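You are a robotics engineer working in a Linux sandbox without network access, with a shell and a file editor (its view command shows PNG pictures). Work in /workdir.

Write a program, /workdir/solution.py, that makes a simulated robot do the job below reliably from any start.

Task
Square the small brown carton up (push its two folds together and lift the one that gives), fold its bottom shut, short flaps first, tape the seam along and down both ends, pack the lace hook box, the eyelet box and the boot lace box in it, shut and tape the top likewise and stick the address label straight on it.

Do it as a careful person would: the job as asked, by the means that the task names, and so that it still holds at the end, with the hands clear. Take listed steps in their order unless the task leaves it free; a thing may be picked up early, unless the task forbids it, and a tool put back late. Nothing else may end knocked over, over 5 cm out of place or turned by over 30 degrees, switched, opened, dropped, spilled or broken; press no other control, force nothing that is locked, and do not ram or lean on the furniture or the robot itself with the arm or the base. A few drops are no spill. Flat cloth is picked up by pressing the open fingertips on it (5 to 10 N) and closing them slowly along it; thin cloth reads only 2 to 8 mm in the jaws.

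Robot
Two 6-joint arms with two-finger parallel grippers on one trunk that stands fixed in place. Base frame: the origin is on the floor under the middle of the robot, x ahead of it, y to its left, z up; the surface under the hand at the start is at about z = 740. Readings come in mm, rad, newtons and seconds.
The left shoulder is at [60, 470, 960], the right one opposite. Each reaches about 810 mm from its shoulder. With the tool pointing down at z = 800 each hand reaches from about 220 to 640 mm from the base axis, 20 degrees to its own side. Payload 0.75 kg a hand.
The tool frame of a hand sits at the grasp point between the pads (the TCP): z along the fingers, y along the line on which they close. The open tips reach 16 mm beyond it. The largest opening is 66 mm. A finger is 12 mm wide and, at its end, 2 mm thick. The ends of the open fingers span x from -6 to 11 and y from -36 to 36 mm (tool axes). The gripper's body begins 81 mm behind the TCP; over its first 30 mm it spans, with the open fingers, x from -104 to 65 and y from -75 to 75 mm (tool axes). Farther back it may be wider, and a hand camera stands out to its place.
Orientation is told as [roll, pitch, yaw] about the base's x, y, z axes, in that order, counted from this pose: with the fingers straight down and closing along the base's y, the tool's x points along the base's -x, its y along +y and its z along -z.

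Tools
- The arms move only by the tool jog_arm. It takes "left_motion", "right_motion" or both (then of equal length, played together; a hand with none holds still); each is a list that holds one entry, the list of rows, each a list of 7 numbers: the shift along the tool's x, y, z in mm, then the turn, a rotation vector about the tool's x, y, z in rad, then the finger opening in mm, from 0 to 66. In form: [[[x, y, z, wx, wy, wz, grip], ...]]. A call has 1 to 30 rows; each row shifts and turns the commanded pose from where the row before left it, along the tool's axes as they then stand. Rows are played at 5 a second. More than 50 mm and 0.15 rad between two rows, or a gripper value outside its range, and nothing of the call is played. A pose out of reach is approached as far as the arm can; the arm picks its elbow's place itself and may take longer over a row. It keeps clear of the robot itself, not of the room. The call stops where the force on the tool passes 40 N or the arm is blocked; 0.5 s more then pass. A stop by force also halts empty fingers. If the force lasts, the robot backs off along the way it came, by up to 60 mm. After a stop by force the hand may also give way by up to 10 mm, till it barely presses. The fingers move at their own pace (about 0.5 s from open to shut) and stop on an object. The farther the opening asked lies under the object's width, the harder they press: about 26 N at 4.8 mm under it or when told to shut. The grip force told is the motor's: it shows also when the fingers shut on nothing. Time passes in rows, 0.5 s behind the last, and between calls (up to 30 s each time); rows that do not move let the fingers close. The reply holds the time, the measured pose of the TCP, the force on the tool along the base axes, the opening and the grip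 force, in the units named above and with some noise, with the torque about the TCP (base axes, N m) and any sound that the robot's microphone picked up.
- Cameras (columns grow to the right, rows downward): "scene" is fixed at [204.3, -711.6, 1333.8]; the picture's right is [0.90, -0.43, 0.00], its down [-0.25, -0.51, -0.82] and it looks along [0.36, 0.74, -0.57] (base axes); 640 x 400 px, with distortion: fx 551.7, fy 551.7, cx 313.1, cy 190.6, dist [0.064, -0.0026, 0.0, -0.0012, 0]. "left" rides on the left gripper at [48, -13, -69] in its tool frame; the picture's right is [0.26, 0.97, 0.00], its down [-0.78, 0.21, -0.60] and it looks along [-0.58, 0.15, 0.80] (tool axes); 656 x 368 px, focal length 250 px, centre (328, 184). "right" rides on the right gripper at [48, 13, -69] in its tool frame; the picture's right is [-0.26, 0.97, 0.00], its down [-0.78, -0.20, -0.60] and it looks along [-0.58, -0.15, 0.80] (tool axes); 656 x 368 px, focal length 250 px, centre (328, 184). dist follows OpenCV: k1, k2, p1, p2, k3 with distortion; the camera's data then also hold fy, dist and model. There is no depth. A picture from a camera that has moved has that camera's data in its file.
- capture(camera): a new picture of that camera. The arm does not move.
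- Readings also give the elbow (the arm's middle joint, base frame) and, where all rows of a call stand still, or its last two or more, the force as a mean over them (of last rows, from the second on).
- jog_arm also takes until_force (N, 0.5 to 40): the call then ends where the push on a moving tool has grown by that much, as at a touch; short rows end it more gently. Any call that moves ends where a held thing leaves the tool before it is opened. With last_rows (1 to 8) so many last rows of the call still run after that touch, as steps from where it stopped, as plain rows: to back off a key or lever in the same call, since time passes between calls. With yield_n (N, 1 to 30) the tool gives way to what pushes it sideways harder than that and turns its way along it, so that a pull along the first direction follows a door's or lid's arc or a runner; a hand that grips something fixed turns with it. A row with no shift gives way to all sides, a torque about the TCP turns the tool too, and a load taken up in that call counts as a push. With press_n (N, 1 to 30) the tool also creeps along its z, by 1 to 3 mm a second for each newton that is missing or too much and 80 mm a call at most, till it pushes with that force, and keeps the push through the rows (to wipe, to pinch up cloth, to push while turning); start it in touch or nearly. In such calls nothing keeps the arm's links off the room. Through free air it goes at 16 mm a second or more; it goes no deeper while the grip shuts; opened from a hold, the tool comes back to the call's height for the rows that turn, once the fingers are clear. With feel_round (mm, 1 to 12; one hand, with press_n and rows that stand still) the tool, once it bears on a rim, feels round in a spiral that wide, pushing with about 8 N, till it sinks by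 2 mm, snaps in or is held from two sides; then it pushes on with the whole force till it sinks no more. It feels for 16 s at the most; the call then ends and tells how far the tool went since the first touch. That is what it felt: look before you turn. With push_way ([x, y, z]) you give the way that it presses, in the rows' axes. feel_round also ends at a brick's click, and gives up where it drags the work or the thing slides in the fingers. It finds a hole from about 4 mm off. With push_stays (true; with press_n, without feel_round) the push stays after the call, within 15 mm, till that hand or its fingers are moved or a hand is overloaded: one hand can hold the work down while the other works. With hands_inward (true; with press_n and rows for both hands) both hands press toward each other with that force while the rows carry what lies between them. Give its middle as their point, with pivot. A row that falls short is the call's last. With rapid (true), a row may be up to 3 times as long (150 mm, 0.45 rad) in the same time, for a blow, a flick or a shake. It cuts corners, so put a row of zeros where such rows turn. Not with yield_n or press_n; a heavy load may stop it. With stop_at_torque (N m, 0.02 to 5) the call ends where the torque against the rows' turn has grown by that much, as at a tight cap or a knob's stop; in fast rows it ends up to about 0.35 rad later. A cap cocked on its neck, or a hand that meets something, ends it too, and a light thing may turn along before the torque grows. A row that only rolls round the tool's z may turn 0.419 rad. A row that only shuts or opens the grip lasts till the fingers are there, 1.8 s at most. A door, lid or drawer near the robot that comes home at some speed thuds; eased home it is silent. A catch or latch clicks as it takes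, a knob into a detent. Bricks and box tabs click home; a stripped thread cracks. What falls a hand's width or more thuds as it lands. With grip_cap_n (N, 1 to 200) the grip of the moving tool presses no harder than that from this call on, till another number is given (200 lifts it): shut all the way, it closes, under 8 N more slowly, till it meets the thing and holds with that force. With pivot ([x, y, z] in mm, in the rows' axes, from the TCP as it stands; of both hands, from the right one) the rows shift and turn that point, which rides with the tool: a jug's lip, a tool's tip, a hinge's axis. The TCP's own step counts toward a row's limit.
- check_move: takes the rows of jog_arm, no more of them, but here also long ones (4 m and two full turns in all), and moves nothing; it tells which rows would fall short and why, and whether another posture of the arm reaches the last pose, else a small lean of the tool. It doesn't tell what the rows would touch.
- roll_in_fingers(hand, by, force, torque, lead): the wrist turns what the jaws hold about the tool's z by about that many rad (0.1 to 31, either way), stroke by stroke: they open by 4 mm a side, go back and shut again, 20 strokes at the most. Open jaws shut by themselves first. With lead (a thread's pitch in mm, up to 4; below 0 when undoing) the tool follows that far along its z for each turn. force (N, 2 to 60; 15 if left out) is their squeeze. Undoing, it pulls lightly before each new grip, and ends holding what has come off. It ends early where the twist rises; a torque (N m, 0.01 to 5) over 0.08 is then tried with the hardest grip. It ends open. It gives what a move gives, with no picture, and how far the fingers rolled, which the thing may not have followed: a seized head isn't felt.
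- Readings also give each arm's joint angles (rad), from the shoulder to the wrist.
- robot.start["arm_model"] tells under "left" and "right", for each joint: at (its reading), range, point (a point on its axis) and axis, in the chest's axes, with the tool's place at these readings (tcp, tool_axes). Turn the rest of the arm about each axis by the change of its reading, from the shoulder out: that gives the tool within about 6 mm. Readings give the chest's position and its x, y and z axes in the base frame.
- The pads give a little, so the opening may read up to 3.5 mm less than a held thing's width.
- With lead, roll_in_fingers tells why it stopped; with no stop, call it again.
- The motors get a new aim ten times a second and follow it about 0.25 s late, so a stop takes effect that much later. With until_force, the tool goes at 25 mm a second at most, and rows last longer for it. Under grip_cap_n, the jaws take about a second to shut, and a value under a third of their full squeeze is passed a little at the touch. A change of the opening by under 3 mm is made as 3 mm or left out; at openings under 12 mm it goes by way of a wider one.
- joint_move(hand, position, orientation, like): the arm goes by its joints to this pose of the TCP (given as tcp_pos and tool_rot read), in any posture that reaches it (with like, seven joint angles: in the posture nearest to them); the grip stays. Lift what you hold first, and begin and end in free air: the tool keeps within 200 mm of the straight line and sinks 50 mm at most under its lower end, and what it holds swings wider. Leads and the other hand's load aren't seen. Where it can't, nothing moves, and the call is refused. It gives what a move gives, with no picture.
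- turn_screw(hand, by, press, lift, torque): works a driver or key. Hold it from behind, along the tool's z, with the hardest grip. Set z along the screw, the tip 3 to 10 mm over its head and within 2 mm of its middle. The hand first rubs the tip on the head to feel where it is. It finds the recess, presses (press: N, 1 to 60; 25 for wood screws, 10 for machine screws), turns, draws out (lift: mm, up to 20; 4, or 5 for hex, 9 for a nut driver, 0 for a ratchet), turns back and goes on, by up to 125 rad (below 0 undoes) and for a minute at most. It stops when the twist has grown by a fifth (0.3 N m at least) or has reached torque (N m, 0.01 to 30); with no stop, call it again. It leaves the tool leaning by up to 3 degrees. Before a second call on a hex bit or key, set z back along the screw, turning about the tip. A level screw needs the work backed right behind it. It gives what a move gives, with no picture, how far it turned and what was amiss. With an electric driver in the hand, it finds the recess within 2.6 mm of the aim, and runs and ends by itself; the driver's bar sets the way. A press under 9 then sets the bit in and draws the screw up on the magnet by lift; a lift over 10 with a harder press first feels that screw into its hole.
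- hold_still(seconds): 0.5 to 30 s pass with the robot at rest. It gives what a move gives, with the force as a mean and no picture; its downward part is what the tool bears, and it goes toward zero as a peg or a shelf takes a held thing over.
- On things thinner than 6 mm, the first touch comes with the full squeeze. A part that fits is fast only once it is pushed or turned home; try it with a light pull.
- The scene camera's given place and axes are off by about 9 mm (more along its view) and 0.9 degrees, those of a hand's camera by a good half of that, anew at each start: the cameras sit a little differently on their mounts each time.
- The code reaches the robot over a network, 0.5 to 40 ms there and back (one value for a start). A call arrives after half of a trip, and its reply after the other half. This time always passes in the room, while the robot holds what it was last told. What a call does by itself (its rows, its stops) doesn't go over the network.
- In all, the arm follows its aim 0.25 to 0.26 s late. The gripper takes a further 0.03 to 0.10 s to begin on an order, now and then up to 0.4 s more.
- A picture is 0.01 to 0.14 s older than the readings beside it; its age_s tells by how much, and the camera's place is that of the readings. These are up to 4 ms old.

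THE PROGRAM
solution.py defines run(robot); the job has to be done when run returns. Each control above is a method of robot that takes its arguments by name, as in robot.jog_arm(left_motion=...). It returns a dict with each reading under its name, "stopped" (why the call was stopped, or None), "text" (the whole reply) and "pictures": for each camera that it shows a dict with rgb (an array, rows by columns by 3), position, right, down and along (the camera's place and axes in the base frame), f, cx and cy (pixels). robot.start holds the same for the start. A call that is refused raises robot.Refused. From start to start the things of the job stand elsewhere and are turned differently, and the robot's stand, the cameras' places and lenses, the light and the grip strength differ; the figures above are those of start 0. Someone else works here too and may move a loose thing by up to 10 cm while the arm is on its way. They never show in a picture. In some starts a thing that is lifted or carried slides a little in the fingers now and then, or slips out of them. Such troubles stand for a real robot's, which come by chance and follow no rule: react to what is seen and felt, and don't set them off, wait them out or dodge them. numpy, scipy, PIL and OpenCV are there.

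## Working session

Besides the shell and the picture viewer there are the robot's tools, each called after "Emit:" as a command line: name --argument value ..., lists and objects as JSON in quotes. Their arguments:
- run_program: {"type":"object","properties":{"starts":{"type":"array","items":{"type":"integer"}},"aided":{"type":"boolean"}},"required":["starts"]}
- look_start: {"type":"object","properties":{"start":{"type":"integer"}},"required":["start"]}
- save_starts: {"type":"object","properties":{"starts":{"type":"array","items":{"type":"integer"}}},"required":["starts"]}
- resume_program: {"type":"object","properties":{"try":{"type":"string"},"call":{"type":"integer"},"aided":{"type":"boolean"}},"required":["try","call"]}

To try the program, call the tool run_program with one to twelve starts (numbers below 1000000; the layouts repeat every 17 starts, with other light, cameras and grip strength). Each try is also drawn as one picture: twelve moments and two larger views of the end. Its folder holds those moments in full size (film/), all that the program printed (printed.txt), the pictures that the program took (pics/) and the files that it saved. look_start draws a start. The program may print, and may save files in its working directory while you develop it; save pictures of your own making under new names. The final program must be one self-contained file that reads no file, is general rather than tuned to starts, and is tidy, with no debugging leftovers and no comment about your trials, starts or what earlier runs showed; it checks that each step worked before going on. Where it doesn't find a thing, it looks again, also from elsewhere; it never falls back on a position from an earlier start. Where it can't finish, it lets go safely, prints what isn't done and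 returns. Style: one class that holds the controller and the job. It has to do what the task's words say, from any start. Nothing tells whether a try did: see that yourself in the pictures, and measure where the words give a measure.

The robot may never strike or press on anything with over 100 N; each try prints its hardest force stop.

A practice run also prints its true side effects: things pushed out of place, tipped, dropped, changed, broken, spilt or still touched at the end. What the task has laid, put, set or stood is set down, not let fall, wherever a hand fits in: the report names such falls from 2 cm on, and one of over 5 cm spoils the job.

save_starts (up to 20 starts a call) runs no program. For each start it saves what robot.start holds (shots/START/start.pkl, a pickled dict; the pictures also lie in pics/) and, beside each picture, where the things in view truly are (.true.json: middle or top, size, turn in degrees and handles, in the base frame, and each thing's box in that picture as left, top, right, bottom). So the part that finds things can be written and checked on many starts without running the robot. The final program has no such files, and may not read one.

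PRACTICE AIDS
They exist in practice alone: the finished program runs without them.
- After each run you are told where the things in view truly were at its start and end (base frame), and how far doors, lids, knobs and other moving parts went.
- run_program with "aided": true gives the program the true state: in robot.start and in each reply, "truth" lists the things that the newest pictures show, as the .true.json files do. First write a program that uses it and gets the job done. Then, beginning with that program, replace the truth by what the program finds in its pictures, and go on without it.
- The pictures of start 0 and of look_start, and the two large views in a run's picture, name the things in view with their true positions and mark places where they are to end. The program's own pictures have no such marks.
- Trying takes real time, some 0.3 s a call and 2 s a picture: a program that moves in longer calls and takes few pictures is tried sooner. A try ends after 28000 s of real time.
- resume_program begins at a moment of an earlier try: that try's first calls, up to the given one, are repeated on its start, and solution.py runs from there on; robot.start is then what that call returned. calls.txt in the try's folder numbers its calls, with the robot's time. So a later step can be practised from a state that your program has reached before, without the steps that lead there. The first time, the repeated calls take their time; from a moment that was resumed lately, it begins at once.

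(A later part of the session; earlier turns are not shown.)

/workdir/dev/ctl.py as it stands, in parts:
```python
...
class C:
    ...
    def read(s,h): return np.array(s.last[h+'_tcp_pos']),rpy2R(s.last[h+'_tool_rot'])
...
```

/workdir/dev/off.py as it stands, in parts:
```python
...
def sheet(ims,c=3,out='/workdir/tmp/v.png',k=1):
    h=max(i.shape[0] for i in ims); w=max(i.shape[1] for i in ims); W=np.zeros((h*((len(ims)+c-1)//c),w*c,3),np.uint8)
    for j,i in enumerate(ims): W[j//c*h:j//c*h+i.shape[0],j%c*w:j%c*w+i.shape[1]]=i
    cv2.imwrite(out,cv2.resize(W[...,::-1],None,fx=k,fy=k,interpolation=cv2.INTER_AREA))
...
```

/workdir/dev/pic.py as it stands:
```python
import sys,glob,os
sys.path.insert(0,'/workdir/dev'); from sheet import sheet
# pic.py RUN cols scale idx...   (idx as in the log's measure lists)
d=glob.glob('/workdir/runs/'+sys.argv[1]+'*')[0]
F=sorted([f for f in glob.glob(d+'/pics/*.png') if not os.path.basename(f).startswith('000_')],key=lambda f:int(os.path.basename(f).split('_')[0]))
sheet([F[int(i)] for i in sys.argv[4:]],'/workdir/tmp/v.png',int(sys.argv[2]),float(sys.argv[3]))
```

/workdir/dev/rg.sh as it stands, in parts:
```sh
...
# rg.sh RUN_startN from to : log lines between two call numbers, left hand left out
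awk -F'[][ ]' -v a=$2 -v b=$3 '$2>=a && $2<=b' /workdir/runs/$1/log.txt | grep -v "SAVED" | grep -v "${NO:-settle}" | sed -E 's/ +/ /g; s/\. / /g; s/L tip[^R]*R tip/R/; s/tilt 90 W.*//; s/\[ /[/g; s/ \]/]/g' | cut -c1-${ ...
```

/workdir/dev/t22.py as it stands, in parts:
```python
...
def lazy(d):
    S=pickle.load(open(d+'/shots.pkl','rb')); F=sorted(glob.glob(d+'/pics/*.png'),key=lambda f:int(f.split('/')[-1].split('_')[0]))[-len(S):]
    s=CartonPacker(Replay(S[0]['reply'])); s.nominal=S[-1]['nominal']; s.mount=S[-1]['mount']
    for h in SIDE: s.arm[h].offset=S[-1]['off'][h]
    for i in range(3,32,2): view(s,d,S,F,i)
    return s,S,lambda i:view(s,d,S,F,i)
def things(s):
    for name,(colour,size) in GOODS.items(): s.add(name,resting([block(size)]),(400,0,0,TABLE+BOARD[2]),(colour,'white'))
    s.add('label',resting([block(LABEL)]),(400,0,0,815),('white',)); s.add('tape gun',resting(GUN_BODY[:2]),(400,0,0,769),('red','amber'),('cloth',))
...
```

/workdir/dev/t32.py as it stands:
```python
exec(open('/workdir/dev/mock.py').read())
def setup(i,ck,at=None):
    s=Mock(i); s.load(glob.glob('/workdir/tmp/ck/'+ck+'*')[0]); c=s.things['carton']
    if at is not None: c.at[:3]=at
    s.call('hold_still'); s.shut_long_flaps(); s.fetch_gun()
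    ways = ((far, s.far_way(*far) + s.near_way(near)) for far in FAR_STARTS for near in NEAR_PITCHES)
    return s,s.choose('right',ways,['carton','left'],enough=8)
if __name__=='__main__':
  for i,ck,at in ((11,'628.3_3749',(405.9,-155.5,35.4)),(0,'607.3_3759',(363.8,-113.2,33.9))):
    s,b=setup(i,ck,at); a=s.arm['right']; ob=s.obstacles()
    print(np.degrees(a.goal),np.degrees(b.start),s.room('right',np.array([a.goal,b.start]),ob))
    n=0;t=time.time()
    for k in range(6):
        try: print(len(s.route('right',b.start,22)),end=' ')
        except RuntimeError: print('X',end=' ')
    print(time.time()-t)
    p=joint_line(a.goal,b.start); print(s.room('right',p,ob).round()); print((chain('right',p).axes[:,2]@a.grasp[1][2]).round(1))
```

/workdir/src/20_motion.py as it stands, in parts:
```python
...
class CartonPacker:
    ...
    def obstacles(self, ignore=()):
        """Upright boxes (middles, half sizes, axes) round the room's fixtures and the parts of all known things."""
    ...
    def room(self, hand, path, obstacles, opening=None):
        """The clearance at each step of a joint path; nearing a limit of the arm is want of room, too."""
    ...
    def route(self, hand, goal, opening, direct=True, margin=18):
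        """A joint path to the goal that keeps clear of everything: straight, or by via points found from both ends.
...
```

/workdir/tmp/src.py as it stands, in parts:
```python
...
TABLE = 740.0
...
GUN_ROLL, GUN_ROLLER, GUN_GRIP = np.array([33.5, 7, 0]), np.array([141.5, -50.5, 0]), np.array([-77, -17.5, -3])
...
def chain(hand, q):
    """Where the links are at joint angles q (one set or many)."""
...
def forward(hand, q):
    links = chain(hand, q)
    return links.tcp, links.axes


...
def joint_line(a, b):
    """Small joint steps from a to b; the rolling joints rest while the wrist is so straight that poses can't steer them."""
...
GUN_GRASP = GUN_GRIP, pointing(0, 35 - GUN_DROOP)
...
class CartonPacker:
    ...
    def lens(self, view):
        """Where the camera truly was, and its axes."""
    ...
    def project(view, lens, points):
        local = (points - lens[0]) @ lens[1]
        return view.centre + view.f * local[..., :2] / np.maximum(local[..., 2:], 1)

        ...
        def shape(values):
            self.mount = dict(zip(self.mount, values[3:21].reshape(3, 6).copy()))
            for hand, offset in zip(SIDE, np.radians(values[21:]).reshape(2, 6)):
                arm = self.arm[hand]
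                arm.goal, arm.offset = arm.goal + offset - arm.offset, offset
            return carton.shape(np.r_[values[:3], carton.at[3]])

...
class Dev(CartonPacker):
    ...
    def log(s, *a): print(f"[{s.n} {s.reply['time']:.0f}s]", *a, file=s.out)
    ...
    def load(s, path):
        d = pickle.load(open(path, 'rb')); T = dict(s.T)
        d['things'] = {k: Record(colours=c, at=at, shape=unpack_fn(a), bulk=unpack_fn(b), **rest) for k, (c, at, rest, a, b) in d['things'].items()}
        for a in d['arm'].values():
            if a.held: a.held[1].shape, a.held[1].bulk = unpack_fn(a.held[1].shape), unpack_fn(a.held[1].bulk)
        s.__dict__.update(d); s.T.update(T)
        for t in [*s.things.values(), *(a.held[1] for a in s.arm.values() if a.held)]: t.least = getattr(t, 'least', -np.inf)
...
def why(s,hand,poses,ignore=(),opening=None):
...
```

View /workdir/tmp/v.png

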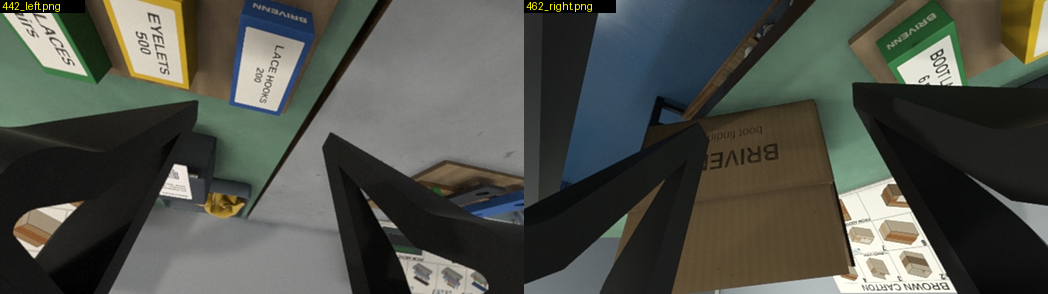

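```bash
cd /workdir && cat dev/t22.py | head -30; cat > dev/t37.py <<'E'
exec(open('/workdir/dev/t22.py').read().split("if __name__")[0])
ims=[]
for d in sys.argv[1:]:
    s,S,V=lazy('/workdir/runs/'+d)
    idx=[i for i,x in enumerate(S) if x['stage']=='survey'][-6:]
    views=[V(i) for i in idx]
    cells = np.stack(np.meshgrid(np.arange(60, 820, 4.0), np.arange(-900, 700, 4.0), [TABLE], indexing='ij'), 3)[:, :, 0]
    acc=np.zeros(cells.shape); n=np.zeros(cells.shape[:2])
    for v in views:
        px=s.project(v,s.lens(v),cells).T[::-1]
        rgb=np.stack([map_coordinates(v.rgb[...,k].astype(float),px,order=1).T for k in range(3)],2); w=(rgb.max(2)>45)*1.0
        acc+=rgb*w[...,None]; n+=w
    im=(acc/np.maximum(n,1)[...,None]).astype(np.uint8)
    for x in (185,260,): im[int((x-60)/4),::3]=(255,0,0)
    ims.append(im[::-1,::-1].copy())
sheet(ims,3)
E
python3 dev/t37.py 095_start165 095_start153 095_start157 095_start162 095_start163 095_start168
```

```text
exec(open('/workdir/dev/off.py').read())
import re
def view(s,d,S,F,i):
    x=S[i]; rgb=cv2.imread(F[i])[...,::-1].copy(); s.reply=x['reply']; v=replay(s,{'pictures':{x['cam']:{**x['pic'],'rgb':rgb}}}); v.rgb=rgb; return v
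def lazy(d):
    S=pickle.load(open(d+'/shots.pkl','rb')); F=sorted(glob.glob(d+'/pics/*.png'),key=lambda f:int(f.split('/')[-1].split('_')[0]))[-len(S):]
    s=CartonPacker(Replay(S[0]['reply'])); s.nominal=S[-1]['nominal']; s.mount=S[-1]['mount']
    for h in SIDE: s.arm[h].offset=S[-1]['off'][h]
    for i in range(3,32,2): view(s,d,S,F,i)
    return s,S,lambda i:view(s,d,S,F,i)
def things(s):
    for name,(colour,size) in GOODS.items(): s.add(name,resting([block(size)]),(400,0,0,TABLE+BOARD[2]),(colour,'white'))
    s.add('label',resting([block(LABEL)]),(400,0,0,815),('white',)); s.add('tape gun',resting(GUN_BODY[:2]),(400,0,0,769),('red','amber'),('cloth',))
if __name__=='__main__':
  for d in sorted(glob.glob('/workdir/runs/090_start*')):
    s,S,V=lazy(d); things(s); out=[]
    for l in open(d+'/log.txt'):
        m=re.search(r'measure (label|tape gun|\w+ \w*\s?box) \[(\d+)\] from \[([^]]*)\] to \[([^]]*)\].*TRUE \[([^]]*)\]',l)
        if not m: continue
        at=np.array(m[4].split(),float); tr=np.array(m[5].split(','),float)
        if at[1]<-120 and m[1]!='tape gun': continue
        t=s.things[m[1]]; v=V(int(m[2])); a,sup=s.align([v],t.colours,t.shape,at,(12,12,8,12),(7,4,3))
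        out.append(f"{m[1][:4]}/{v.camera[0]} dz{a[3]-at[3]:.0f} ({sup:.1f})")
    print(d[-3:],' | '.join(out))
```

View /workdir/tmp/v.png

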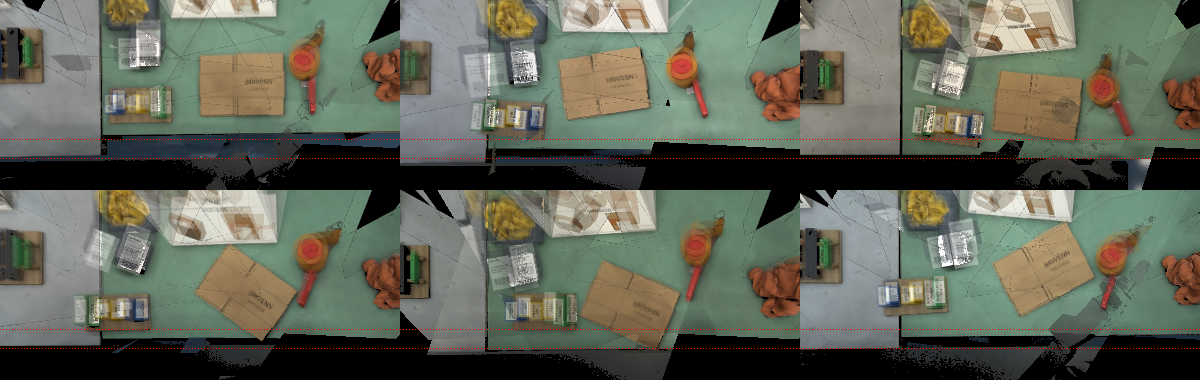

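```bash
cd /workdir && for a in 153:1 160:1 157:2 161:1; do d=runs/095_start${a%:*}; n=$(grep -n "\.fetch_gun" $d/log.txt | cut -d: -f1 | awk -v k=${a#*:} 'NR==1||$1-p>8{c++; if(c==k) print $1} {p=$1}'); echo == $a; sed -n "$((n-2)),$((n+11))p" $d/log.txt | sed 's/L tip[^R]*R tip/R/; s/TRUE \[ .*//' | cut -c1-200; done
```

```text
== 153:1
[314 733s]   choose right (24,) room 11 [-26.  11. 153. -56. -44.  17.] 0.0s
[316 738s]   measure tape gun [67] from [ 486.1 -460.    18.2  769. ] to [ 483.1 -455.9   18.8  769. ] sup 0.55 sh 0.89 TRUE [494.0, -461.0, 769.0] 18.0 tilt 0
[317 740s]    .fetch_gun:1455  R[418.9 -497.4 766 ] m[-0.9 -1.5 0.3] F[-5 0 8] 
[318 740s]    .settle:494  R[420.9 -496  764.6] m[1.1 0 -1.1] F[-4 0 9] 
[319 741s]    .settle:494  R[420.5 -495.4 765.3] m[0.7 0.6 -0.5] F[5 -1 -9] 
[320 742s]    .fetch_gun:1457  R[423.2 -494.8 753.2] m[-0.4 -0.1 -0.6] F[-5 1 9] 
[321 744s]    .fetch_gun:1458  R[443.1 -487.9 752.8] m[-1.3 -0.3 -1 ] F[-7 0 7] 
[322 745s]    .fetch_gun:1460  R[433.5 -488.5 750.6] m[-2.6 1.9 -3.2] F[6 -0 -2] 
[323 746s]    .settle:494  R[434.9 -489.5 753.1] m[-1.2 0.9 -0.7] F[-4 2 -7] 
[324 746s]    .settle:494  R[436.9 -491.1 755.2] m[0.8 -0.7 1.4] F[-4 -0 -9] 
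[325 747s]    .settle:494  R[437.2 -491.3 754.6] m[1.2 -0.9 0.8] F[-4 1 2] 
[326 749s]    .fingers:509  R[437.1 -491.3 754.3] m[1 -0.8 0.5] F[-3 -1 0] w21.8 g32.7 
[327 751s]    .fetch_gun:1468  R[641.9 -453.8 833.3] m[0.4 1.4 1.3] F[ 6 -3 -14] w21.8 g33.1 ROLLER[ 12.6 -395.9 -80.8] turned[2.2 -0.4 0.3] axle[5.4 56.9] 
[327 751s]   choose right (75, -45) room 9 [32. 23. 52. 31. 84. 80.] 0.0s
== 160:1
[262 599s]   !! jog_arm ["right hand out of reach, approached as far as the arm can: row 16 (row 16: the arm can't take that pose from this posture; short by 12.0 mm and 0.07 rad)"] [ 0.3 -0.5 22. ] [
[266 603s]   measure tape gun [59] from [ 472.  -416.    25.1  769. ] to [ 475.  -414.4   24.5  769. ] sup 0.62 sh 0.89 TRUE [463.0, -424.0, 769.0] 23.0 tilt 0
[267 604s]    .fetch_gun:1455  R[418.3 -461.2 765.9] m[2.2 -0.7 0.2] F[-4 0 8] 
[268 604s]    .settle:494  R[416.3 -460.9 765.8] m[0.3 -0.3 0 ] F[4 1 2] 
[269 605s]    .settle:494  R[413.1 -460.5 764.1] m[-3  0.1 -1.7] F[4 -3 -9] 
[270 606s]    .settle:494  R[415.4 -460.4 764.2] m[-0.6 0.2 -1.6] F[-5 -0 -8] 
[271 607s]    .fetch_gun:1457  R[421.3 -459.1 753.9] m[1.6 -0.2 0.1] F[-3 -1 9] 
[272 609s]    .fetch_gun:1458  R[439.7 -449.1 751.6] m[-0  0.6 -2.2] F[-6 0 4] 
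[273 610s]    .fetch_gun:1460  R[431.1 -450.6 751.3] m[-2  2.2 -2.4] F[5 0 -1] 
[274 610s]    .settle:494  R[431 -452.8 753.7] m[-2.2 -0.1 -0 ] F[-4  3 -10] 
[275 611s]    .settle:494  R[434.7 -453.6 754.8] m[1.6 -0.8 1 ] F[-4 -1 -9] 
[276 612s]    .settle:494  R[434.1 -452.4 755.2] m[1 0.3 1.4] F[2 -1 -2] 
[277 614s]    .fingers:509  R[433.9 -452.2 755.1] m[0.8 0.6 1.3] F[2 -2 -0] w21.7 g32.5 
[278 616s]    .fetch_gun:1468  R[633.7 -401.2 835.1] m[1.1 -3.2 3.2] F[ 8 -5 -14] w21.7 g32.8 ROLLER[ 17.8 -359.9 -84.3] turned[2.1 1 -0.7] axle[7 56.7] 
== 157:2
[580 1233s]   choose right (24,) room 11 [-58.  11. 152. -88. -52.  21.] 0.0s
[582 1239s]   measure tape gun [93] from [ 416.5 -545.9   17.6  769. ] to [ 413.1 -547.4   16.6  769. ] sup 0.74 sh 0.92 TRUE [408.0, -546.0, 769.0] 17.0 tilt 0
[583 1241s]    .fetch_gun:1455  R[346.8 -584  767.2] m[-1.5 1  1.4] F[-3 2 8] 
[584 1241s]    .settle:494  R[348.3 -584.8 765.6] m[0  0.1 -0.1] F[-4 4 7] 
[585 1242s]    .fetch_gun:1457  R[351.8 -584.4 752.1] m[-0.3 -0.5 -1.7] F[-4 2 9] 
[586 1244s]    .fetch_gun:1458  R[372.7 -578.8 752.6] m[-0.6 -1.2 -1.2] F[-5 2 7] 
[587 1245s]    .fetch_gun:1460  R[362.7 -578.4 751.6] m[-2.5 1.6 -2.2] F[2 0 4] 
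[588 1246s]    .settle:494  R[364.2 -579.1 752.7] m[-1  0.8 -1.1] F[-3 1 -9] 
[589 1247s]    .settle:494  R[366.6 -581.1 754.9] m[1.4 -1.1 1.1] F[-2 -0 -10] 
[590 1247s]    .settle:494  R[366.2 -581.5 755.1] m[1 -1.5 1.3] F[-0 2 2] 
[591 1250s]    .fingers:509  R[366.2 -581.5 755.1] m[1 -1.5 1.3] F[-2 3 4] w21.8 g21.5 
[592 1252s]    .fetch_gun:1468  R[572.7 -555.7 835.3] m[1.3 -2.8 3.3] F[ 3 -7 -13] w21.8 g22.2 ROLLER[-179.4 -395.4 -14.3] turned[0.3 1.1 -0.1] axle[6.4 56.7] 
[592 1252s]   choose right (78, -45) room 13 [32. 18. 72. 36. 78. 60.] 0.0s
[595 1262s]    .start_tape:1541  R[451.2 -77.4 804 ] m[-1.4 0.2 2 ] F[-18 -12 -12] w21.8 g22.0 ROLLER[123.7 29.7 -43.3] turned[1.5 6.9 -0.2] axle[0.7 -6.9] 
== 161:1
[246 606s]   choose right (24,) room 11 [-30.   9. 157. -44. -44.  12.] 0.0s
[248 611s]   measure tape gun [56] from [ 476.3 -511.8    6.5  769. ] to [ 474.9 -513.2    4.9  769. ] sup 0.49 sh 0.95 TRUE [476.0, -513.0, 769.0] 5.0 tilt 0
[249 612s]    .fetch_gun:1455  R[404.5 -537.7 767 ] m[0.6 -0.9 1.2] F[-3 -0 9] 
[250 613s]    .settle:494  R[405.1 -536.6 765.1] m[1.2 0.2 -0.7] F[3 -3 2] 
[251 614s]    .fetch_gun:1457  R[408.3 -536.9 753.1] m[0.4 -0.5 -0.7] F[-4 -0 11] 
[252 616s]    .fetch_gun:1458  R[427.4 -534.1 749.7] m[-2.4 0.5 -4 ] F[-7 1 -4] 
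[253 617s]    .fetch_gun:1460  R[418.3 -534.2 752.1] m[-1.7 1.2 -1.7] F[5 -1 -1] 
[254 618s]    .settle:494  R[418.4 -535  750.9] m[-1.6 0.4 -2.9] F[-5  1 -10] 
[255 619s]    .settle:494  R[420.9 -535.4 753.5] m[1 -0 -0.3] F[-3  2 -10] 
[256 620s]    .settle:494  R[421 -535.5 755.1] m[1.1 -0  1.3] F[ 6 -2 -12] 
[257 622s]    .fingers:509  R[420.5 -535.5 755.4] m[0.6 -0  1.6] F[4 -1 -7] w21.7 g32.7 
[258 624s]    .fetch_gun:1468  R[627.9 -549  832.3] m[-0.9 1.8 0.3] F[ 4 -3 -18] w21.7 g33.0 ROLLER[ 2.9 -428.3 -86.1] turned[-1.6 1.1 0.1] axle[7.8 56.7] 
[258 624s]   choose right (78, -45) room 8 [28. 15. 64. 31. 81. 77.] 0.0s
[261 635s]    .start_tape:1541  R[490.1 -124.4 871.8] m[-1.2 -0.7 2.3] F[-20 -10 -15] w21.7 g33.0 ROLLER[123.6  7 -42.2] turned[-0.2 1.2 -0.8] axle[1.7 -1.1] 
```

```bash
cd /workdir && cat dev/t16.py | cut -c1-220; python3 dev/pic.py 094_start142 2 0.8 0 1 2 3
```

```text
exec(open('/workdir/dev/off.py').read())
import re
ims=[]
for d in sorted(glob.glob('/workdir/runs/089_start*')):
    L=[l for l in open(d+'/res.txt') if 'turned' in l]
    if not L: continue
    s,V=load_run(d); out=[]
    for l in L:
        t=l.split(); v=V[int(t[3])]; tr=float(re.search(r'turned \[\s*\S+\s+(\S+)',l)[1])+5.5
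        if t[2]=='open': continue
        P=forward('right',v.q+s.arm['right'].offset)
        def shape(at):
            g=(GUN_GRIP+[at[1],at[2],0],pointing(0,35-at[0])); A=P[1]@g[1].T
            return placed([GUN_BODY[1]],P[0]-A@g[0],A)
        best=max((s.align([v],('amber',),shape,(g,0,0),(10,4,4),(12,6,3)) for g in (7,22)),key=lambda r:r[1])
        out.append(f"{t[2][0]}{tr:.1f}>{best[0][0]:.1f}({best[1]:.1f})")
        if t[2]=='lifted' and t[0]=='0' and t[1]=='0': ims.append(overlay(s,v,v.rgb,shape(best[0]),('amber',))[:230,230:560])
    print(d[-8:],' '.join(out))
sheet(ims,4)
```

View /workdir/tmp/v.png

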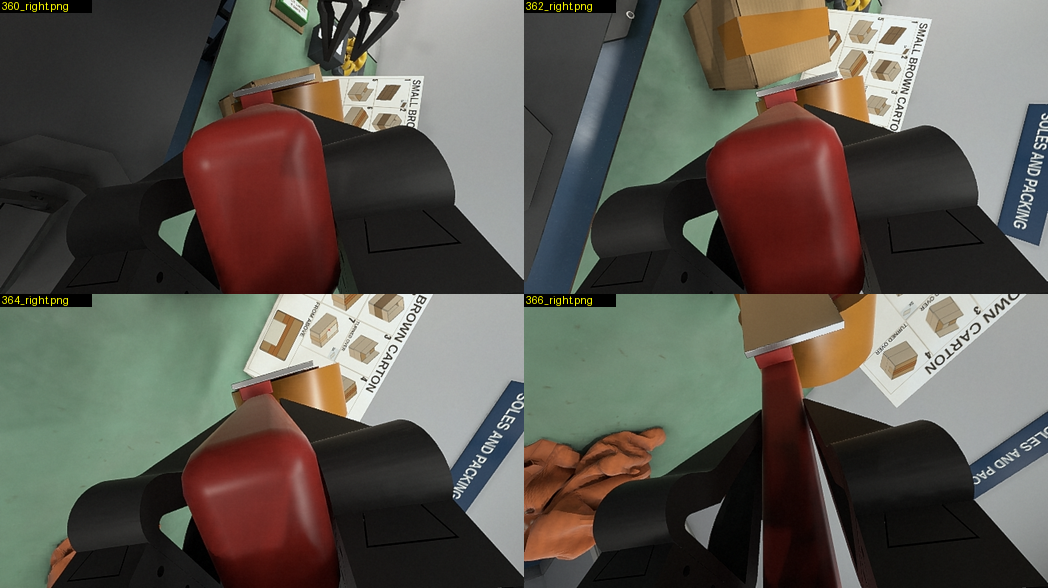

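```bash
cd /workdir && cat > dev/t38.py <<'E'
exec(open('/workdir/dev/off.py').read())
import sys,re
for d in sorted(sum([glob.glob(f'runs/{r}_start*') for r in sys.argv[1:]],[])):
    T=pickle.load(open(f'{d}/trace.pkl','rb')); S=pickle.load(open(f'{d}/shots.pkl','rb')); off=S[-1]['off']['right']
    L=open(d+'/log.txt').read().split('\n'); a=None
    for l in L:
        m=re.search(r'turned\[([^]]*)\]',l)
        if '.fetch_gun' in l and m: a=(int(l[1:].split()[0]),m[1].split()[1],re.search(r' g(\d+)',l.split('R tip')[1])[1])
        elif a and m and '.start_tape' in l:
            n=int(l[1:].split()[0]); tr=[t for t in T if t['h']=='right' and a[0]<=t['n']<n]
            dy=float(m[1].split()[1])-float(a[1])
            if abs(dy)>2: print(d[5:],'g',a[2],'dy %.1f'%dy,'rows',[t['rows'] for t in tr[1:]],'calls',n-a[0],[ (np.degrees(t['q']).round().astype(int).tolist()) for t in tr], [l[:90] for l in L if '!!' in l and a[0]<int(l[1:].split()[0])<n])
            else: print('.',[t['rows'] for t in tr[1:]],end='')
            a=None
E
python3 dev/t38.py 091 093 095 | cut -c1-600
```

```text
. [4, 32]. [3, 22]. [8, 30, 28]. [16, 23, 27, 29, 8, 21]. [3, 35]. [15, 16]. [7, 22]091_start126 g 32 dy -2.8 rows [7, 23] calls 5 [[-18, 9, 148, -59, -38, 22], [-18, -10, 143, -74, -17, 55], [36, 23, 50, 31, 88, 77]] []
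. [8, 15, 42]Traceback (most recent call last):
  File "/workdir/dev/t38.py", line 8, in <module>
    if '.fetch_gun' in l and m: a=(int(l[1:].split()[0]),m[1].split()[1],re.search(r' g(\d+)',l.split('R tip')[1])[1])
                                                                         ~~~~~~~~~~~~~~~~~~~~~~~~~~~~~~~~~~~~~~~~~^^^
TypeError: 'NoneType' object is not subscriptable
```

```bash
cd /workdir && sed -i "s/if '.fetch_gun' in l and m:/if '.fetch_gun' in l and m and ' g' in l.split('R tip')[1]:/; s/else: print('.',\[t\['rows'\] for t in tr\[1:\]\],end='')/else: print('.',end='')/" dev/t38.py; python3 dev/t38.py 090 091 093 095 | cut -c1-500
```

```text
..090_start102 g 26 dy 4.0 rows [3, 21] calls 4 [[-18, 9, 148, -53, -40, 25], [-16, 6, 140, -41, -19, 29], [35, 16, 62, 29, 78, 81]] []
090_start102 g 27 dy -36.6 rows [3, 23, 7, 37] calls 14 [[-16, 11, 145, -49, -39, 24], [-11, 4, 139, -51, -17, 37], [-8, -6, 137, -20, -2, 16], [1, -27, 141, 156, -16, -146], [36, 20, 56, 31, 82, 78]] ['[397 813s]   !! jog_arm ["right hand out of reach, approached as far as the arm can: row 2']
........090_start109 g 31 dy -3.5 rows [6, 25] calls 5 [[-16, 10, 147, -58, -37, 22], [-12, -8, 148, -70, -22, 46], [35, 23, 49, 31, 88, 77]] []
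...............091_start126 g 32 dy -2.8 rows [7, 23] calls 5 [[-18, 9, 148, -59, -38, 22], [-18, -10, 143, -74, -17, 55], [36, 23, 50, 31, 88, 77]] []
.091_start127 g 21 dy 3.6 rows [3, 28] calls 5 [[-28, 7, 152, -43, -39, 19], [-27, 0, 144, -39, -19, 42], [31, 13, 66, 33, 78, 80]] []
.....091_start130 g 24 dy 3.1 rows [8, 21] calls 4 [[12, 4, 158, 17, -40, -2], [14, -28, 141, -4, -15, 29], [33, 17, 74, 35, 76, 63]] []
........093_start141 g 32 dy 2.5 rows [48] calls 3 [[-9, 6, 155, 5, -37, -2], [33, 19, 70, 33, 79, 59]] []
...........093_start151 g 32 dy 7.1 rows [46] calls 3 [[-7, 8, 150, 17, -32, -9], [31, 15, 75, 36, 81, 56]] []
..095_start153 g 33 dy -10.0 rows [29] calls 2 [[-19, 9, 147, -56, -41, 26], [33, 23, 52, 29, 81, 82]] []
........095_start157 g 22 dy 5.8 rows [35] calls 3 [[-49, 7, 151, -83, -49, 31], [32, 17, 72, 35, 79, 64]] []
095_start157 g 22 dy -9.0 rows [55] calls 5 [[-39, 37, 93, -123, -75, 57], [33, 18, 71, 35, 80, 62]] []
..095_start160 g 32 dy -13.2 rows [34] calls 3 [[-16, 9, 148, -56, -37, 21], [34, 27, 44, 30, 89, 80]] []
.095_start160 g 33 dy -2.2 rows [29] calls 2 [[-9, 10, 147, -43, -33, 17], [35, 17, 60, 32, 87, 71]] []
............
```

```bash
cd /workdir && cat > dev/t39.py <<'E'
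exec(open('/workdir/dev/off.py').read())
for a,b in [([-19, 9, 147, -56, -41, 26], [33, 23, 52, 29, 81, 82]),([-16, 9, 148, -56, -37, 21], [34, 27, 44, 30, 89, 80]),([-9, 10, 147, -43, -33, 17], [35, 17, 60, 32, 87, 71]),([-49, 7, 151, -83, -49, 31], [32, 17, 72, 35, 79, 64]),([-7, 8, 150, 17, -32, -9], [31, 15, 75, 36, 81, 56])]:
    P=joint_line(np.radians(a),np.radians(b)); L=chain('right',P); G=L.axes@GUN_GRASP[1].T
    print(len(P)); print(' upz',(G[:,2,2]*10).round(0)[::2]); print(' upx',(G[:,2,0]*10).round(0)[::2]); r=L.tcp+G@(GUN_ROLLER-GUN_GRIP); print(' roller',r.round()[::3].astype(int).tolist())
E
python3 dev/t39.py; grep -h "^\[32[789] \|^\[33[01] " runs/095_start153/log.txt | cut -c1-330
```

```text
21
 upz [10. 10. 10. 10. 10. 10.  9.  7.  5.  2.  0.]
 upx [-1. -1. -2. -2. -2. -3. -4. -5. -7. -8. -9.]
 roller [[679, -477, 850], [743, -555, 861], [789, -535, 882], [819, -506, 913], [801, -452, 903], [741, -325, 882], [627, -160, 891]]
23
 upz [10. 10. 10. 10. 10. 10.  9.  8.  6.  4.  2.  0.]
 upx [-2. -2. -2. -2. -3. -3. -4. -5. -6. -8. -9. -9.]
 roller [[665, -447, 821], [733, -517, 834], [783, -509, 858], [817, -497, 893], [810, -466, 894], [767, -371, 878], [683, -230, 875], [550, -90, 905]]
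19
 upz [10. 10. 10.  9.  9.  9.  7.  5.  3.  0.]
 upx [-2. -2. -3. -3. -4. -5. -6. -7. -9. -9.]
 roller [[675, -442, 811], [729, -467, 819], [766, -446, 845], [764, -422, 858], [711, -331, 852], [605, -190, 866], [443, -62, 922]]
21
 upz [10. 10. 10. 10. 10.  9.  9.  8.  5.  3. -0.]
 upx [-1. -2. -2. -2. -3. -3. -4. -6. -8. -9. -9.]
 roller [[597, -603, 831], [652, -719, 848], [704, -727, 858], [753, -676, 884], [744, -595, 862], [692, -427, 823], [575, -207, 822]]
17
 upz [10.  9.  9.  8.  7.  5.  4.  2.  0.]
 upx [-2. -3. -4. -5. -6. -7. -8. -8. -9.]
 roller [[636, -628, 807], [684, -533, 782], [706, -408, 781], [677, -296, 783], [602, -183, 803], [486, -96, 845]]
[327 751s]    .fetch_gun:1468  L tip[350.1 -181.4 916.7] m[2.5 0.7 1.6] F[-0 2 23] R tip[641.9 -453.8 833.3] m[0.4 1.4 1.3] F[ 6 -3 -14] w21.8 g33.1 ROLLER[ 12.6 -395.9 -80.8] turned[2.2 -0.4 0.3] axle[5.4 56.9] 
[327 751s]   choose right (75, -45) room 9 [32. 23. 52. 31. 84. 80.] 0.0s
[329 760s]    .start_tape:1541  L tip[350.3 -181.5 916.6] m[2.7 0.6 1.5] F[0 1 23] R tip[490.1 -73.2 870.3] m[-1.2 -0.2 0.8] F[-21 -14 -15] w21.8 g32.6 ROLLER[122 -43.6 -39 ] turned[-0.2 -10.4 -0.5] axle[-1.8 9.8] TRUE [ 392.4 -144.6  861. ] -142.0 tilt 90 W 87.2 {'leftB': 92, 'frontB': 90, 'backB': 90, 'rightB': 94, 'frontT': 4
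[330 761s]    .settle:494  L tip[350.3 -181.5 916.6] m[2.7 0.6 1.5] F[0 2 22] R tip[491.2 -72.2 869.7] m[-0.1 0.8 0.2] F[-21 -15 -16] w21.8 g32.5 ROLLER[122.9 -43.5 -39 ] turned[-0.7 -10.2 -0.6] axle[-1.2 9.8] 
[331 762s]    .roll_on_wall:1525  L tip[350.3 -181.6 916.8] m[2.6 0.5 1.7] F[-0 1 23] R tip[473.9 -88.5 865.4] m[1.4 -0.5 -3.1] F[27 18 5] w22.3 g33.7 ROLLER[114.6 -40.7 -44.6] turned[1.6 -9.2 3.6] axle[-3.1 8.9] 
```

```bash
cd /workdir && grep -h "SAVED.*shift1" runs/095_start{153,160}/log.txt; cat > dev/t40.py <<'E'
exec(open('/workdir/dev/t32.py').read().split("if __name__")[0])
for i,ck,at in ((0,sys.argv[1],None),(7,sys.argv[2],None)):
    s,b=setup(i,ck,at); a=s.arm['right']; ob=s.obstacles(); print(np.degrees(a.goal),np.degrees(b.start))
    for k in range(8):
        t=time.time()
        try: P=s.route('right',b.start,22); G=chain('right',P).axes@GUN_GRASP[1].T; print(len(P),'upz %.2f %.2f'%(G[:,2,2].min(),G[:,2,2].max()),'room %.0f'%s.room('right',P,ob)[4:-4].min(),'%.1fs'%(time.time()-t),end=' | ')
        except RuntimeError: print('X',end=' ')
    print()
E
python3 dev/t40.py $(grep -h "SAVED.*shift1" runs/095_start{153,160}/log.txt | sed 's/.*ck\///; s/ .*//')
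```

```text
[295 695s] SAVED /workdir/tmp/ck/695.3_3761_-7054_shift1 call 295
[240 558s] SAVED /workdir/tmp/ck/557.9_3741_-4722_shift1 call 240
[-19.7   9.2 147.6 -53.1 -38.4  22.6] [33.1 22.3 52.4 30.2 82.9 80.9]
28 upz -0.00 0.98 room 9 1.3s | 43 upz -0.00 0.99 room -4 2.2s | 33 upz -0.00 0.99 room 18 0.9s | 36 upz -0.00 0.99 room 4 1.3s | 36 upz -0.12 0.98 room 9 0.9s | 36 upz -0.00 0.99 room 23 1.4s | 44 upz -0.00 0.99 room 8 1.9s | 35 upz -0.00 0.99 room -3 1.0s | 
[-15.1   8.4 149.1 -55.3 -39.6  22.5] [34.4 26.2 46.  29.8 84.6 82.7]
37 upz -0.00 1.00 room -2 1.5s | 34 upz 0.00 0.99 room -18 0.7s | 42 upz 0.00 0.98 room -3 2.3s | 37 upz 0.00 0.99 room 4 1.3s | 34 upz -0.00 0.99 room 20 1.0s | 32 upz 0.00 0.99 room -5 1.0s | 37 upz 0.00 0.99 room 28 2.5s | 36 upz -0.00 0.99 room 16 2.0s | 
```

```bash
cd /workdir && cat > dev/t40.py <<'E'
exec(open('/workdir/dev/t32.py').read().split("if __name__")[0])
for i,ck,at in ((0,sys.argv[1],None),(7,sys.argv[2],None)):
    s,b=setup(i,ck,at); a=s.arm['right']; ob=s.obstacles(); E=np.array([a.goal,b.start])
    print(s.things['carton'].at,s.room('right',E,ob),s.room('right',E,s.obstacles(['left'])),s.room('right',E,s.obstacles(['carton'])),s.room('right',E,s.obstacles(['carton','left'])))
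    for k in range(3):
        P=s.route('right',b.start,22); print(s.room('right',P,ob).round().astype(int).tolist(), why(s,'right',[forward('right',P[s.room('right',P,ob).argmin()])]))
E
python3 dev/t40.py 695.3_3761 557.9_3741
```

```text
[ 386.9 -145.6   37.9   86.8   90.    90.    90.    90. ] [-12.9  26.8] [-12.9  26.8] [-12.9  42.8] [-12.9  64.5]
[15, 27, 24, 19, 15, 13, 12, 13, 20, 26, 25, 23, 22, 20, 21, 23, 28, 36, 44, 54, 43, 33, 25, 9, 9, 11, 6, 27] carton#8/s142@0/1
[-11, -6, 14, 37, 33, 20, 10, 1, -4, -4, 6, 21, 41, 66, 94, 98, 95, 92, 88, 85, 82, 78, 74, 71, 67, 58, 60, 62, 65, 67, 68, 69, 70, 70, 71, 72, 56, 45, 38, 37, 16, 8, 27] leaflet#3/s146@0/1
[36, 56, 62, 71, 75, 80, 87, 96, 96, 93, 90, 86, 81, 89, 95, 94, 93, 92, 91, 90, 67, 52, 29, 24, 22, 25, 32, 43, 18, 5, 12, 16, 27] carton#6/s142@0/1
[ 391.2 -129.7   38.5   87.3   90.    90.    90.    90. ] [-23.7  27.4] [-23.7  27.4] [-23.7  42.8] [-23.7  47.3]
[-20, -21, -16, -9, -2, 6, 0, 4, 18, 69, 55, 44, 36, 33, 27, 20, 20, 25, 26, 32, 39, 47, 58, 72, 78, 77, 80, 52, 31, 24, 26, 30, 35, 42, 26, 19, 27] leaflet#3/s142@0/1
[-22, -13, -2, -17, -18, 28, 29, 25, 24, 21, 20, 27, 32, 13, -4, -14, -4, 6, 17, 27, 34, 28, 24, 21, 20, 20, 18, 21, 25, 18, 11, 18, 23, 27] leaflet#3/s142@0/1
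[-21, -10, 3, 16, 11, 6, 3, 0, -2, -3, -3, -1, 2, 5, 9, 21, 33, 44, 54, 64, 74, 83, 69, 58, 48, 45, 46, 48, 52, 48, 48, 52, 54, 59, 54, 45, 33, 27, 32, 20, 17, 27] leaflet#3/s142@0/1
```

```bash
cd /workdir && awk -F'[][ ]' '$2>=640 && $2<=790' runs/095_start157/log.txt | grep -v "settle\|face_flaps\|fold_both\|choose\|roll_on\|\.fingers" | sed 's/L tip[^R]*R tip/R/; s/{.*//; s/  */ /g' | cut -c1-230 | head -50
```

```text
[642 1327s] !! jog_arm ['heard: snap, rip'] [ 0.4 0. 25.2] [-3.9 -6.1 0.2]
[643 1328s] .touch_wall:1533 R[353.6 -286.5 858 ] m[6.5 2.5 8 ] F[-11 1 -5] w28.8 g22.0 ROLLER[-119.1 3.4 -35.2] turned[-2.7 15.7 -11.9] axle[13.7 -6 ] 
[644 1330s] !! jog_arm ['heard: rip, snap, rip'] [-0.5 0.2 24. ] [-3.9 -6.8 1.9]
[645 1332s] !! jog_arm ['heard: snap'] [ 0.1 -0.3 24.5] [ -6.3 -11.4 -7. ]
[645 1332s] .finish_tape:1584 R[364.7 -280.8 829.6] m[14.6 4.6 14.8] F[-6 -11 -7] w29.6 g22.4 ROLLER[-122.2 -0.3 -62.7] turned[-1.3 15.1 -12.9] axle[10.2 -8 ] TRUE [ 366.2 -168.5 792. ] 53.0 tilt 90 W 87.3 
[646 1334s] .finish_tape:1585 R[331 -313.8 807.8] m[5.4 2.4 5.8] F[ 3 1 -13] w23.0 g22.1 ROLLER[-149.7 6.8 -66.4] turned[-0.1 14.5 -6.9] axle[ 7.8 -10.9] 
[647 1336s] .finish_tape:1585 R[329.6 -314 896.5] m[4 2.2 4.5] F[ 3 -1 -11] w23.0 g22.0 ROLLER[-149.9 8.4 22.9] turned[-0.7 14.9 -6.5] axle[ 8.4 -11 ] 
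[648 1337s] .finish_tape:1586 L tip[319.1 -151.3 852.3] m[-3.7 1 -7.3] F[1 1 -7] ROLLER[-149.9 8.4 22.9] turned[-0.6 15 -6.5] axle[ 8.4 -11 ] 
[652 1353s] !! jog_arm ['stopped in row 6 (right hand): the held thing left the tool; the commanded pose is now the measured one'] [ 1.3 -2.8 0.7] [-1.2 0.4 -0.5]
[652 1353s] .return_gun:1604 R tip[541.5 -643.6 828.1] m[0 0 0] F[-1 0 -0] ROLLER[-297.1 -377.2 -76.5] turned[-45 -44.8 -49.6] axle[-0 57.3] 
[652 1353s] TROUBLE tape2 the move was stopped (stopped in row 6 (right hand): the held thing left the tool; the commanded pose is now the measured one) @shut_and_tape>return_gun
[671 1397s] measure carton [94, 95, 96] from [ 363.9 -184.4 51.5 90.5 90. 90. 90. 90. ] to [ 374. -169.9 52.6 92.2 88.6 90. 90. 90. ] sup 0.94 sh 0.99 TRUE [ 366.2 -168.5 792. ] 53.0 tilt 90 W 87.3 
[671 1397s] ===== tape2
[675 1403s] measure tape gun [97, 98] from [ 413.1 -547.4 16.6 769. ] to [ 491.3 -520.4 -8.6 769. ] sup 0.40 sh 0.70 TRUE [501.0, -483.0, 769.0] -75.0 tilt 0
[675 1403s] measure tape gun [97, 98] from [ 510. -555. 60. 769.] to [ 526.9 -552.7 80.7 769. ] sup 0.70 sh 0.83 TRUE [501.0, -483.0, 769.0] -75.0 tilt 0
[683 1423s] .shut_long_flaps:1402 R[435.1 -200.8 900.6] m[-0.1 -0.1 0.8] F[17 7 -0] 
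[684 1426s] .shut_long_flaps:1408 R[401.6 -177.2 865.2] m[-0 -2.2 1.1] F[12 8 -1] 
[685 1428s] .shut_long_flaps:1408 R[399.7 -174.7 845 ] m[0 -1.2 3.5] F[-1 -3 14] 
[686 1432s] .shut_long_flaps:1408 R[399.7 -174.7 844.8] m[0 -1.2 3.3] F[-1 -2 16] TRUE [ 366.2 -168.5 792. ] 53.0 tilt 90 W 87.3 
[687 1434s] .shut_long_flaps:1410 R[399.7 -174.7 844.7] m[0 -1.2 3.2] F[-2 -3 15] 
[688 1435s] .shut_long_flaps:1411 R[399.8 -174.7 844.7] m[0.1 -1.2 3.2] F[-1 -2 16] 
[689 1436s] .shut_long_flaps:1412 R[399.8 -174.8 844.6] m[0.1 -1.3 3.1] F[-2 -2 15] 
[693 1440s] measure carton [99, 100] from [ 374. -169.9 52.6 92.2 90. 90. 90. 90. ] to [ 373.4 -172.5 52.7 90.8 75. 75.7 90. 90. ] sup 0.73 sh 0.99 TRUE [ 366.2 -168.5 792. ] 53.0 tilt 90 W 87.3 
[693 1440s] TROUBLE tape2 the long flaps are not held shut @shut_and_tape>shut_long_flaps
[712 1488s] measure carton [101, 102, 103] from [ 373.4 -172.5 52.7 90.8 75. 90. 90. 90. ] to [ 373.8 -169.6 52.5 92. 89.2 90. 90. 90. ] sup 0.95 sh 0.99 TRUE [ 366.2 -168.5 792. ] 53.0 tilt 90 W 87.3 
[712 1488s] ===== tape2
[716 1496s] measure tape gun [104, 105] from [ 526.9 -552.7 80.7 769. ] to [ 515.5 -551.7 62.3 769. ] sup 0.48 sh 0.77 TRUE [501.0, -483.0, 769.0] -75.0 tilt 0
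[722 1514s] .shut_long_flaps:1402 R[434.3 -201 901.7] m[-0.7 -0.3 1.9] F[18 7 -1] 
[723 1517s] .shut_long_flaps:1408 R[401.4 -174.8 867.4] m[0.1 0.2 3.3] F[11 6 -1] 
[724 1519s] .shut_long_flaps:1408 R[398.6 -173.9 844.8] m[-0.8 -0.4 3.3] F[-1 -1 12] 
[725 1523s] .shut_long_flaps:1408 R[398.7 -174 844.7] m[-0.6 -0.5 3.2] F[-0 -2 14] 
[726 1525s] .shut_long_flaps:1410 R[398.7 -174 844.7] m[-0.6 -0.5 3.2] F[-1 -1 14] 
[727 1526s] .shut_long_flaps:1411 R[398.7 -174 844.7] m[-0.6 -0.5 3.2] F[-2 -2 14] 
[728 1527s] .shut_long_flaps:1412 R[398.8 -174.1 844.6] m[-0.5 -0.6 3.1] F[0 -1 12] 
[732 1531s] measure carton [106, 107] from [ 373.8 -169.6 52.5 92. 90. 90. 90. 90. ] to [ 373.3 -172.6 52.5 90.6 72.6 90. 90. 90. ] sup 0.75 sh 0.99 TRUE [ 366.2 -168.5 792. ] 53.0 tilt 90 W 87.3 
[732 1531s] TROUBLE tape2 the long flaps are not held shut @shut_and_tape>shut_long_flaps
[751 1579s] measure carton [108, 109, 110] from [ 373.3 -172.6 52.5 90.6 72.6 90. 90. 90. ] to [ 374.1 -169.6 52.5 92. 90. 90. 90. 90. ] sup 0.94 sh 0.98 TRUE [ 366.2 -168.5 792. ] 53.0 tilt 90 W 87.3 
[751 1579s] ===== tape2
[755 1587s] measure tape gun [111, 112] from [ 515.5 -551.7 62.3 769. ] to [ 515.9 -551.7 62.7 769. ] sup 0.46 sh 0.77 TRUE [501.0, -483.0, 769.0] -75.0 tilt 0
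[762 1605s] .shut_long_flaps:1402 R[435.4 -200.5 902 ] m[0.2 0.2 2.2] F[18 6 -1] 
[763 1609s] .shut_long_flaps:1408 R[401.9 -174.9 867.3] m[0.4 0.1 3.2] F[12 7 -1] 
[764 1611s] .shut_long_flaps:1408 R[399.7 -173.3 844.8] m[0.1 0.1 3.3] F[2 -1 14] 
[765 1615s] .shut_long_flaps:1408 R[399.7 -173.3 844.6] m[0.1 0.1 3.1] F[4 1 16] TRUE [ 366.3 -168.4 792. ] 53.0 tilt 90 W 87.2 
[766 1616s] .shut_long_flaps:1410 R[399.7 -173.3 844.6] m[0.1 0.1 3.1] F[3 -0 16] 
[767 1618s] .shut_long_flaps:1411 R[399.7 -173.4 844.6] m[0.1 0 3.1] F[4 0 17] 
[768 1619s] .shut_long_flaps:1412 R[399.8 -173.5 844.5] m[0.2 -0.1 3 ] F[2 1 15] 
[772 1623s] measure carton [113, 114] from [ 374.1 -169.6 52.5 92. 90. 90. 90. 90. ] to [ 373.4 -172.5 52.6 90.7 76.7 90. 90. 90. ] sup 0.75 sh 0.99 TRUE [ 366.3 -168.4 792. ] 53.0 tilt 90 W 87.2 
[775 1632s] measure tape gun [115] from [ 515.9 -551.7 62.7 769. ] to [ 513.5 -557.4 59.8 769. ] sup 0.55 sh 0.89 TRUE [501.0, -483.0, 769.0] -75.0 tilt 0
[776 1633s] .fetch_gun:1455 R[489.9 -627.7 763.7] m[-2.1 1.5 -2 ] F[2 -2 3] 
[779 1635s] .fetch_gun:1457 R[495.2 -626.7 756.3] m[1.1 -1.1 2.5] F[-8 7 6] 
```

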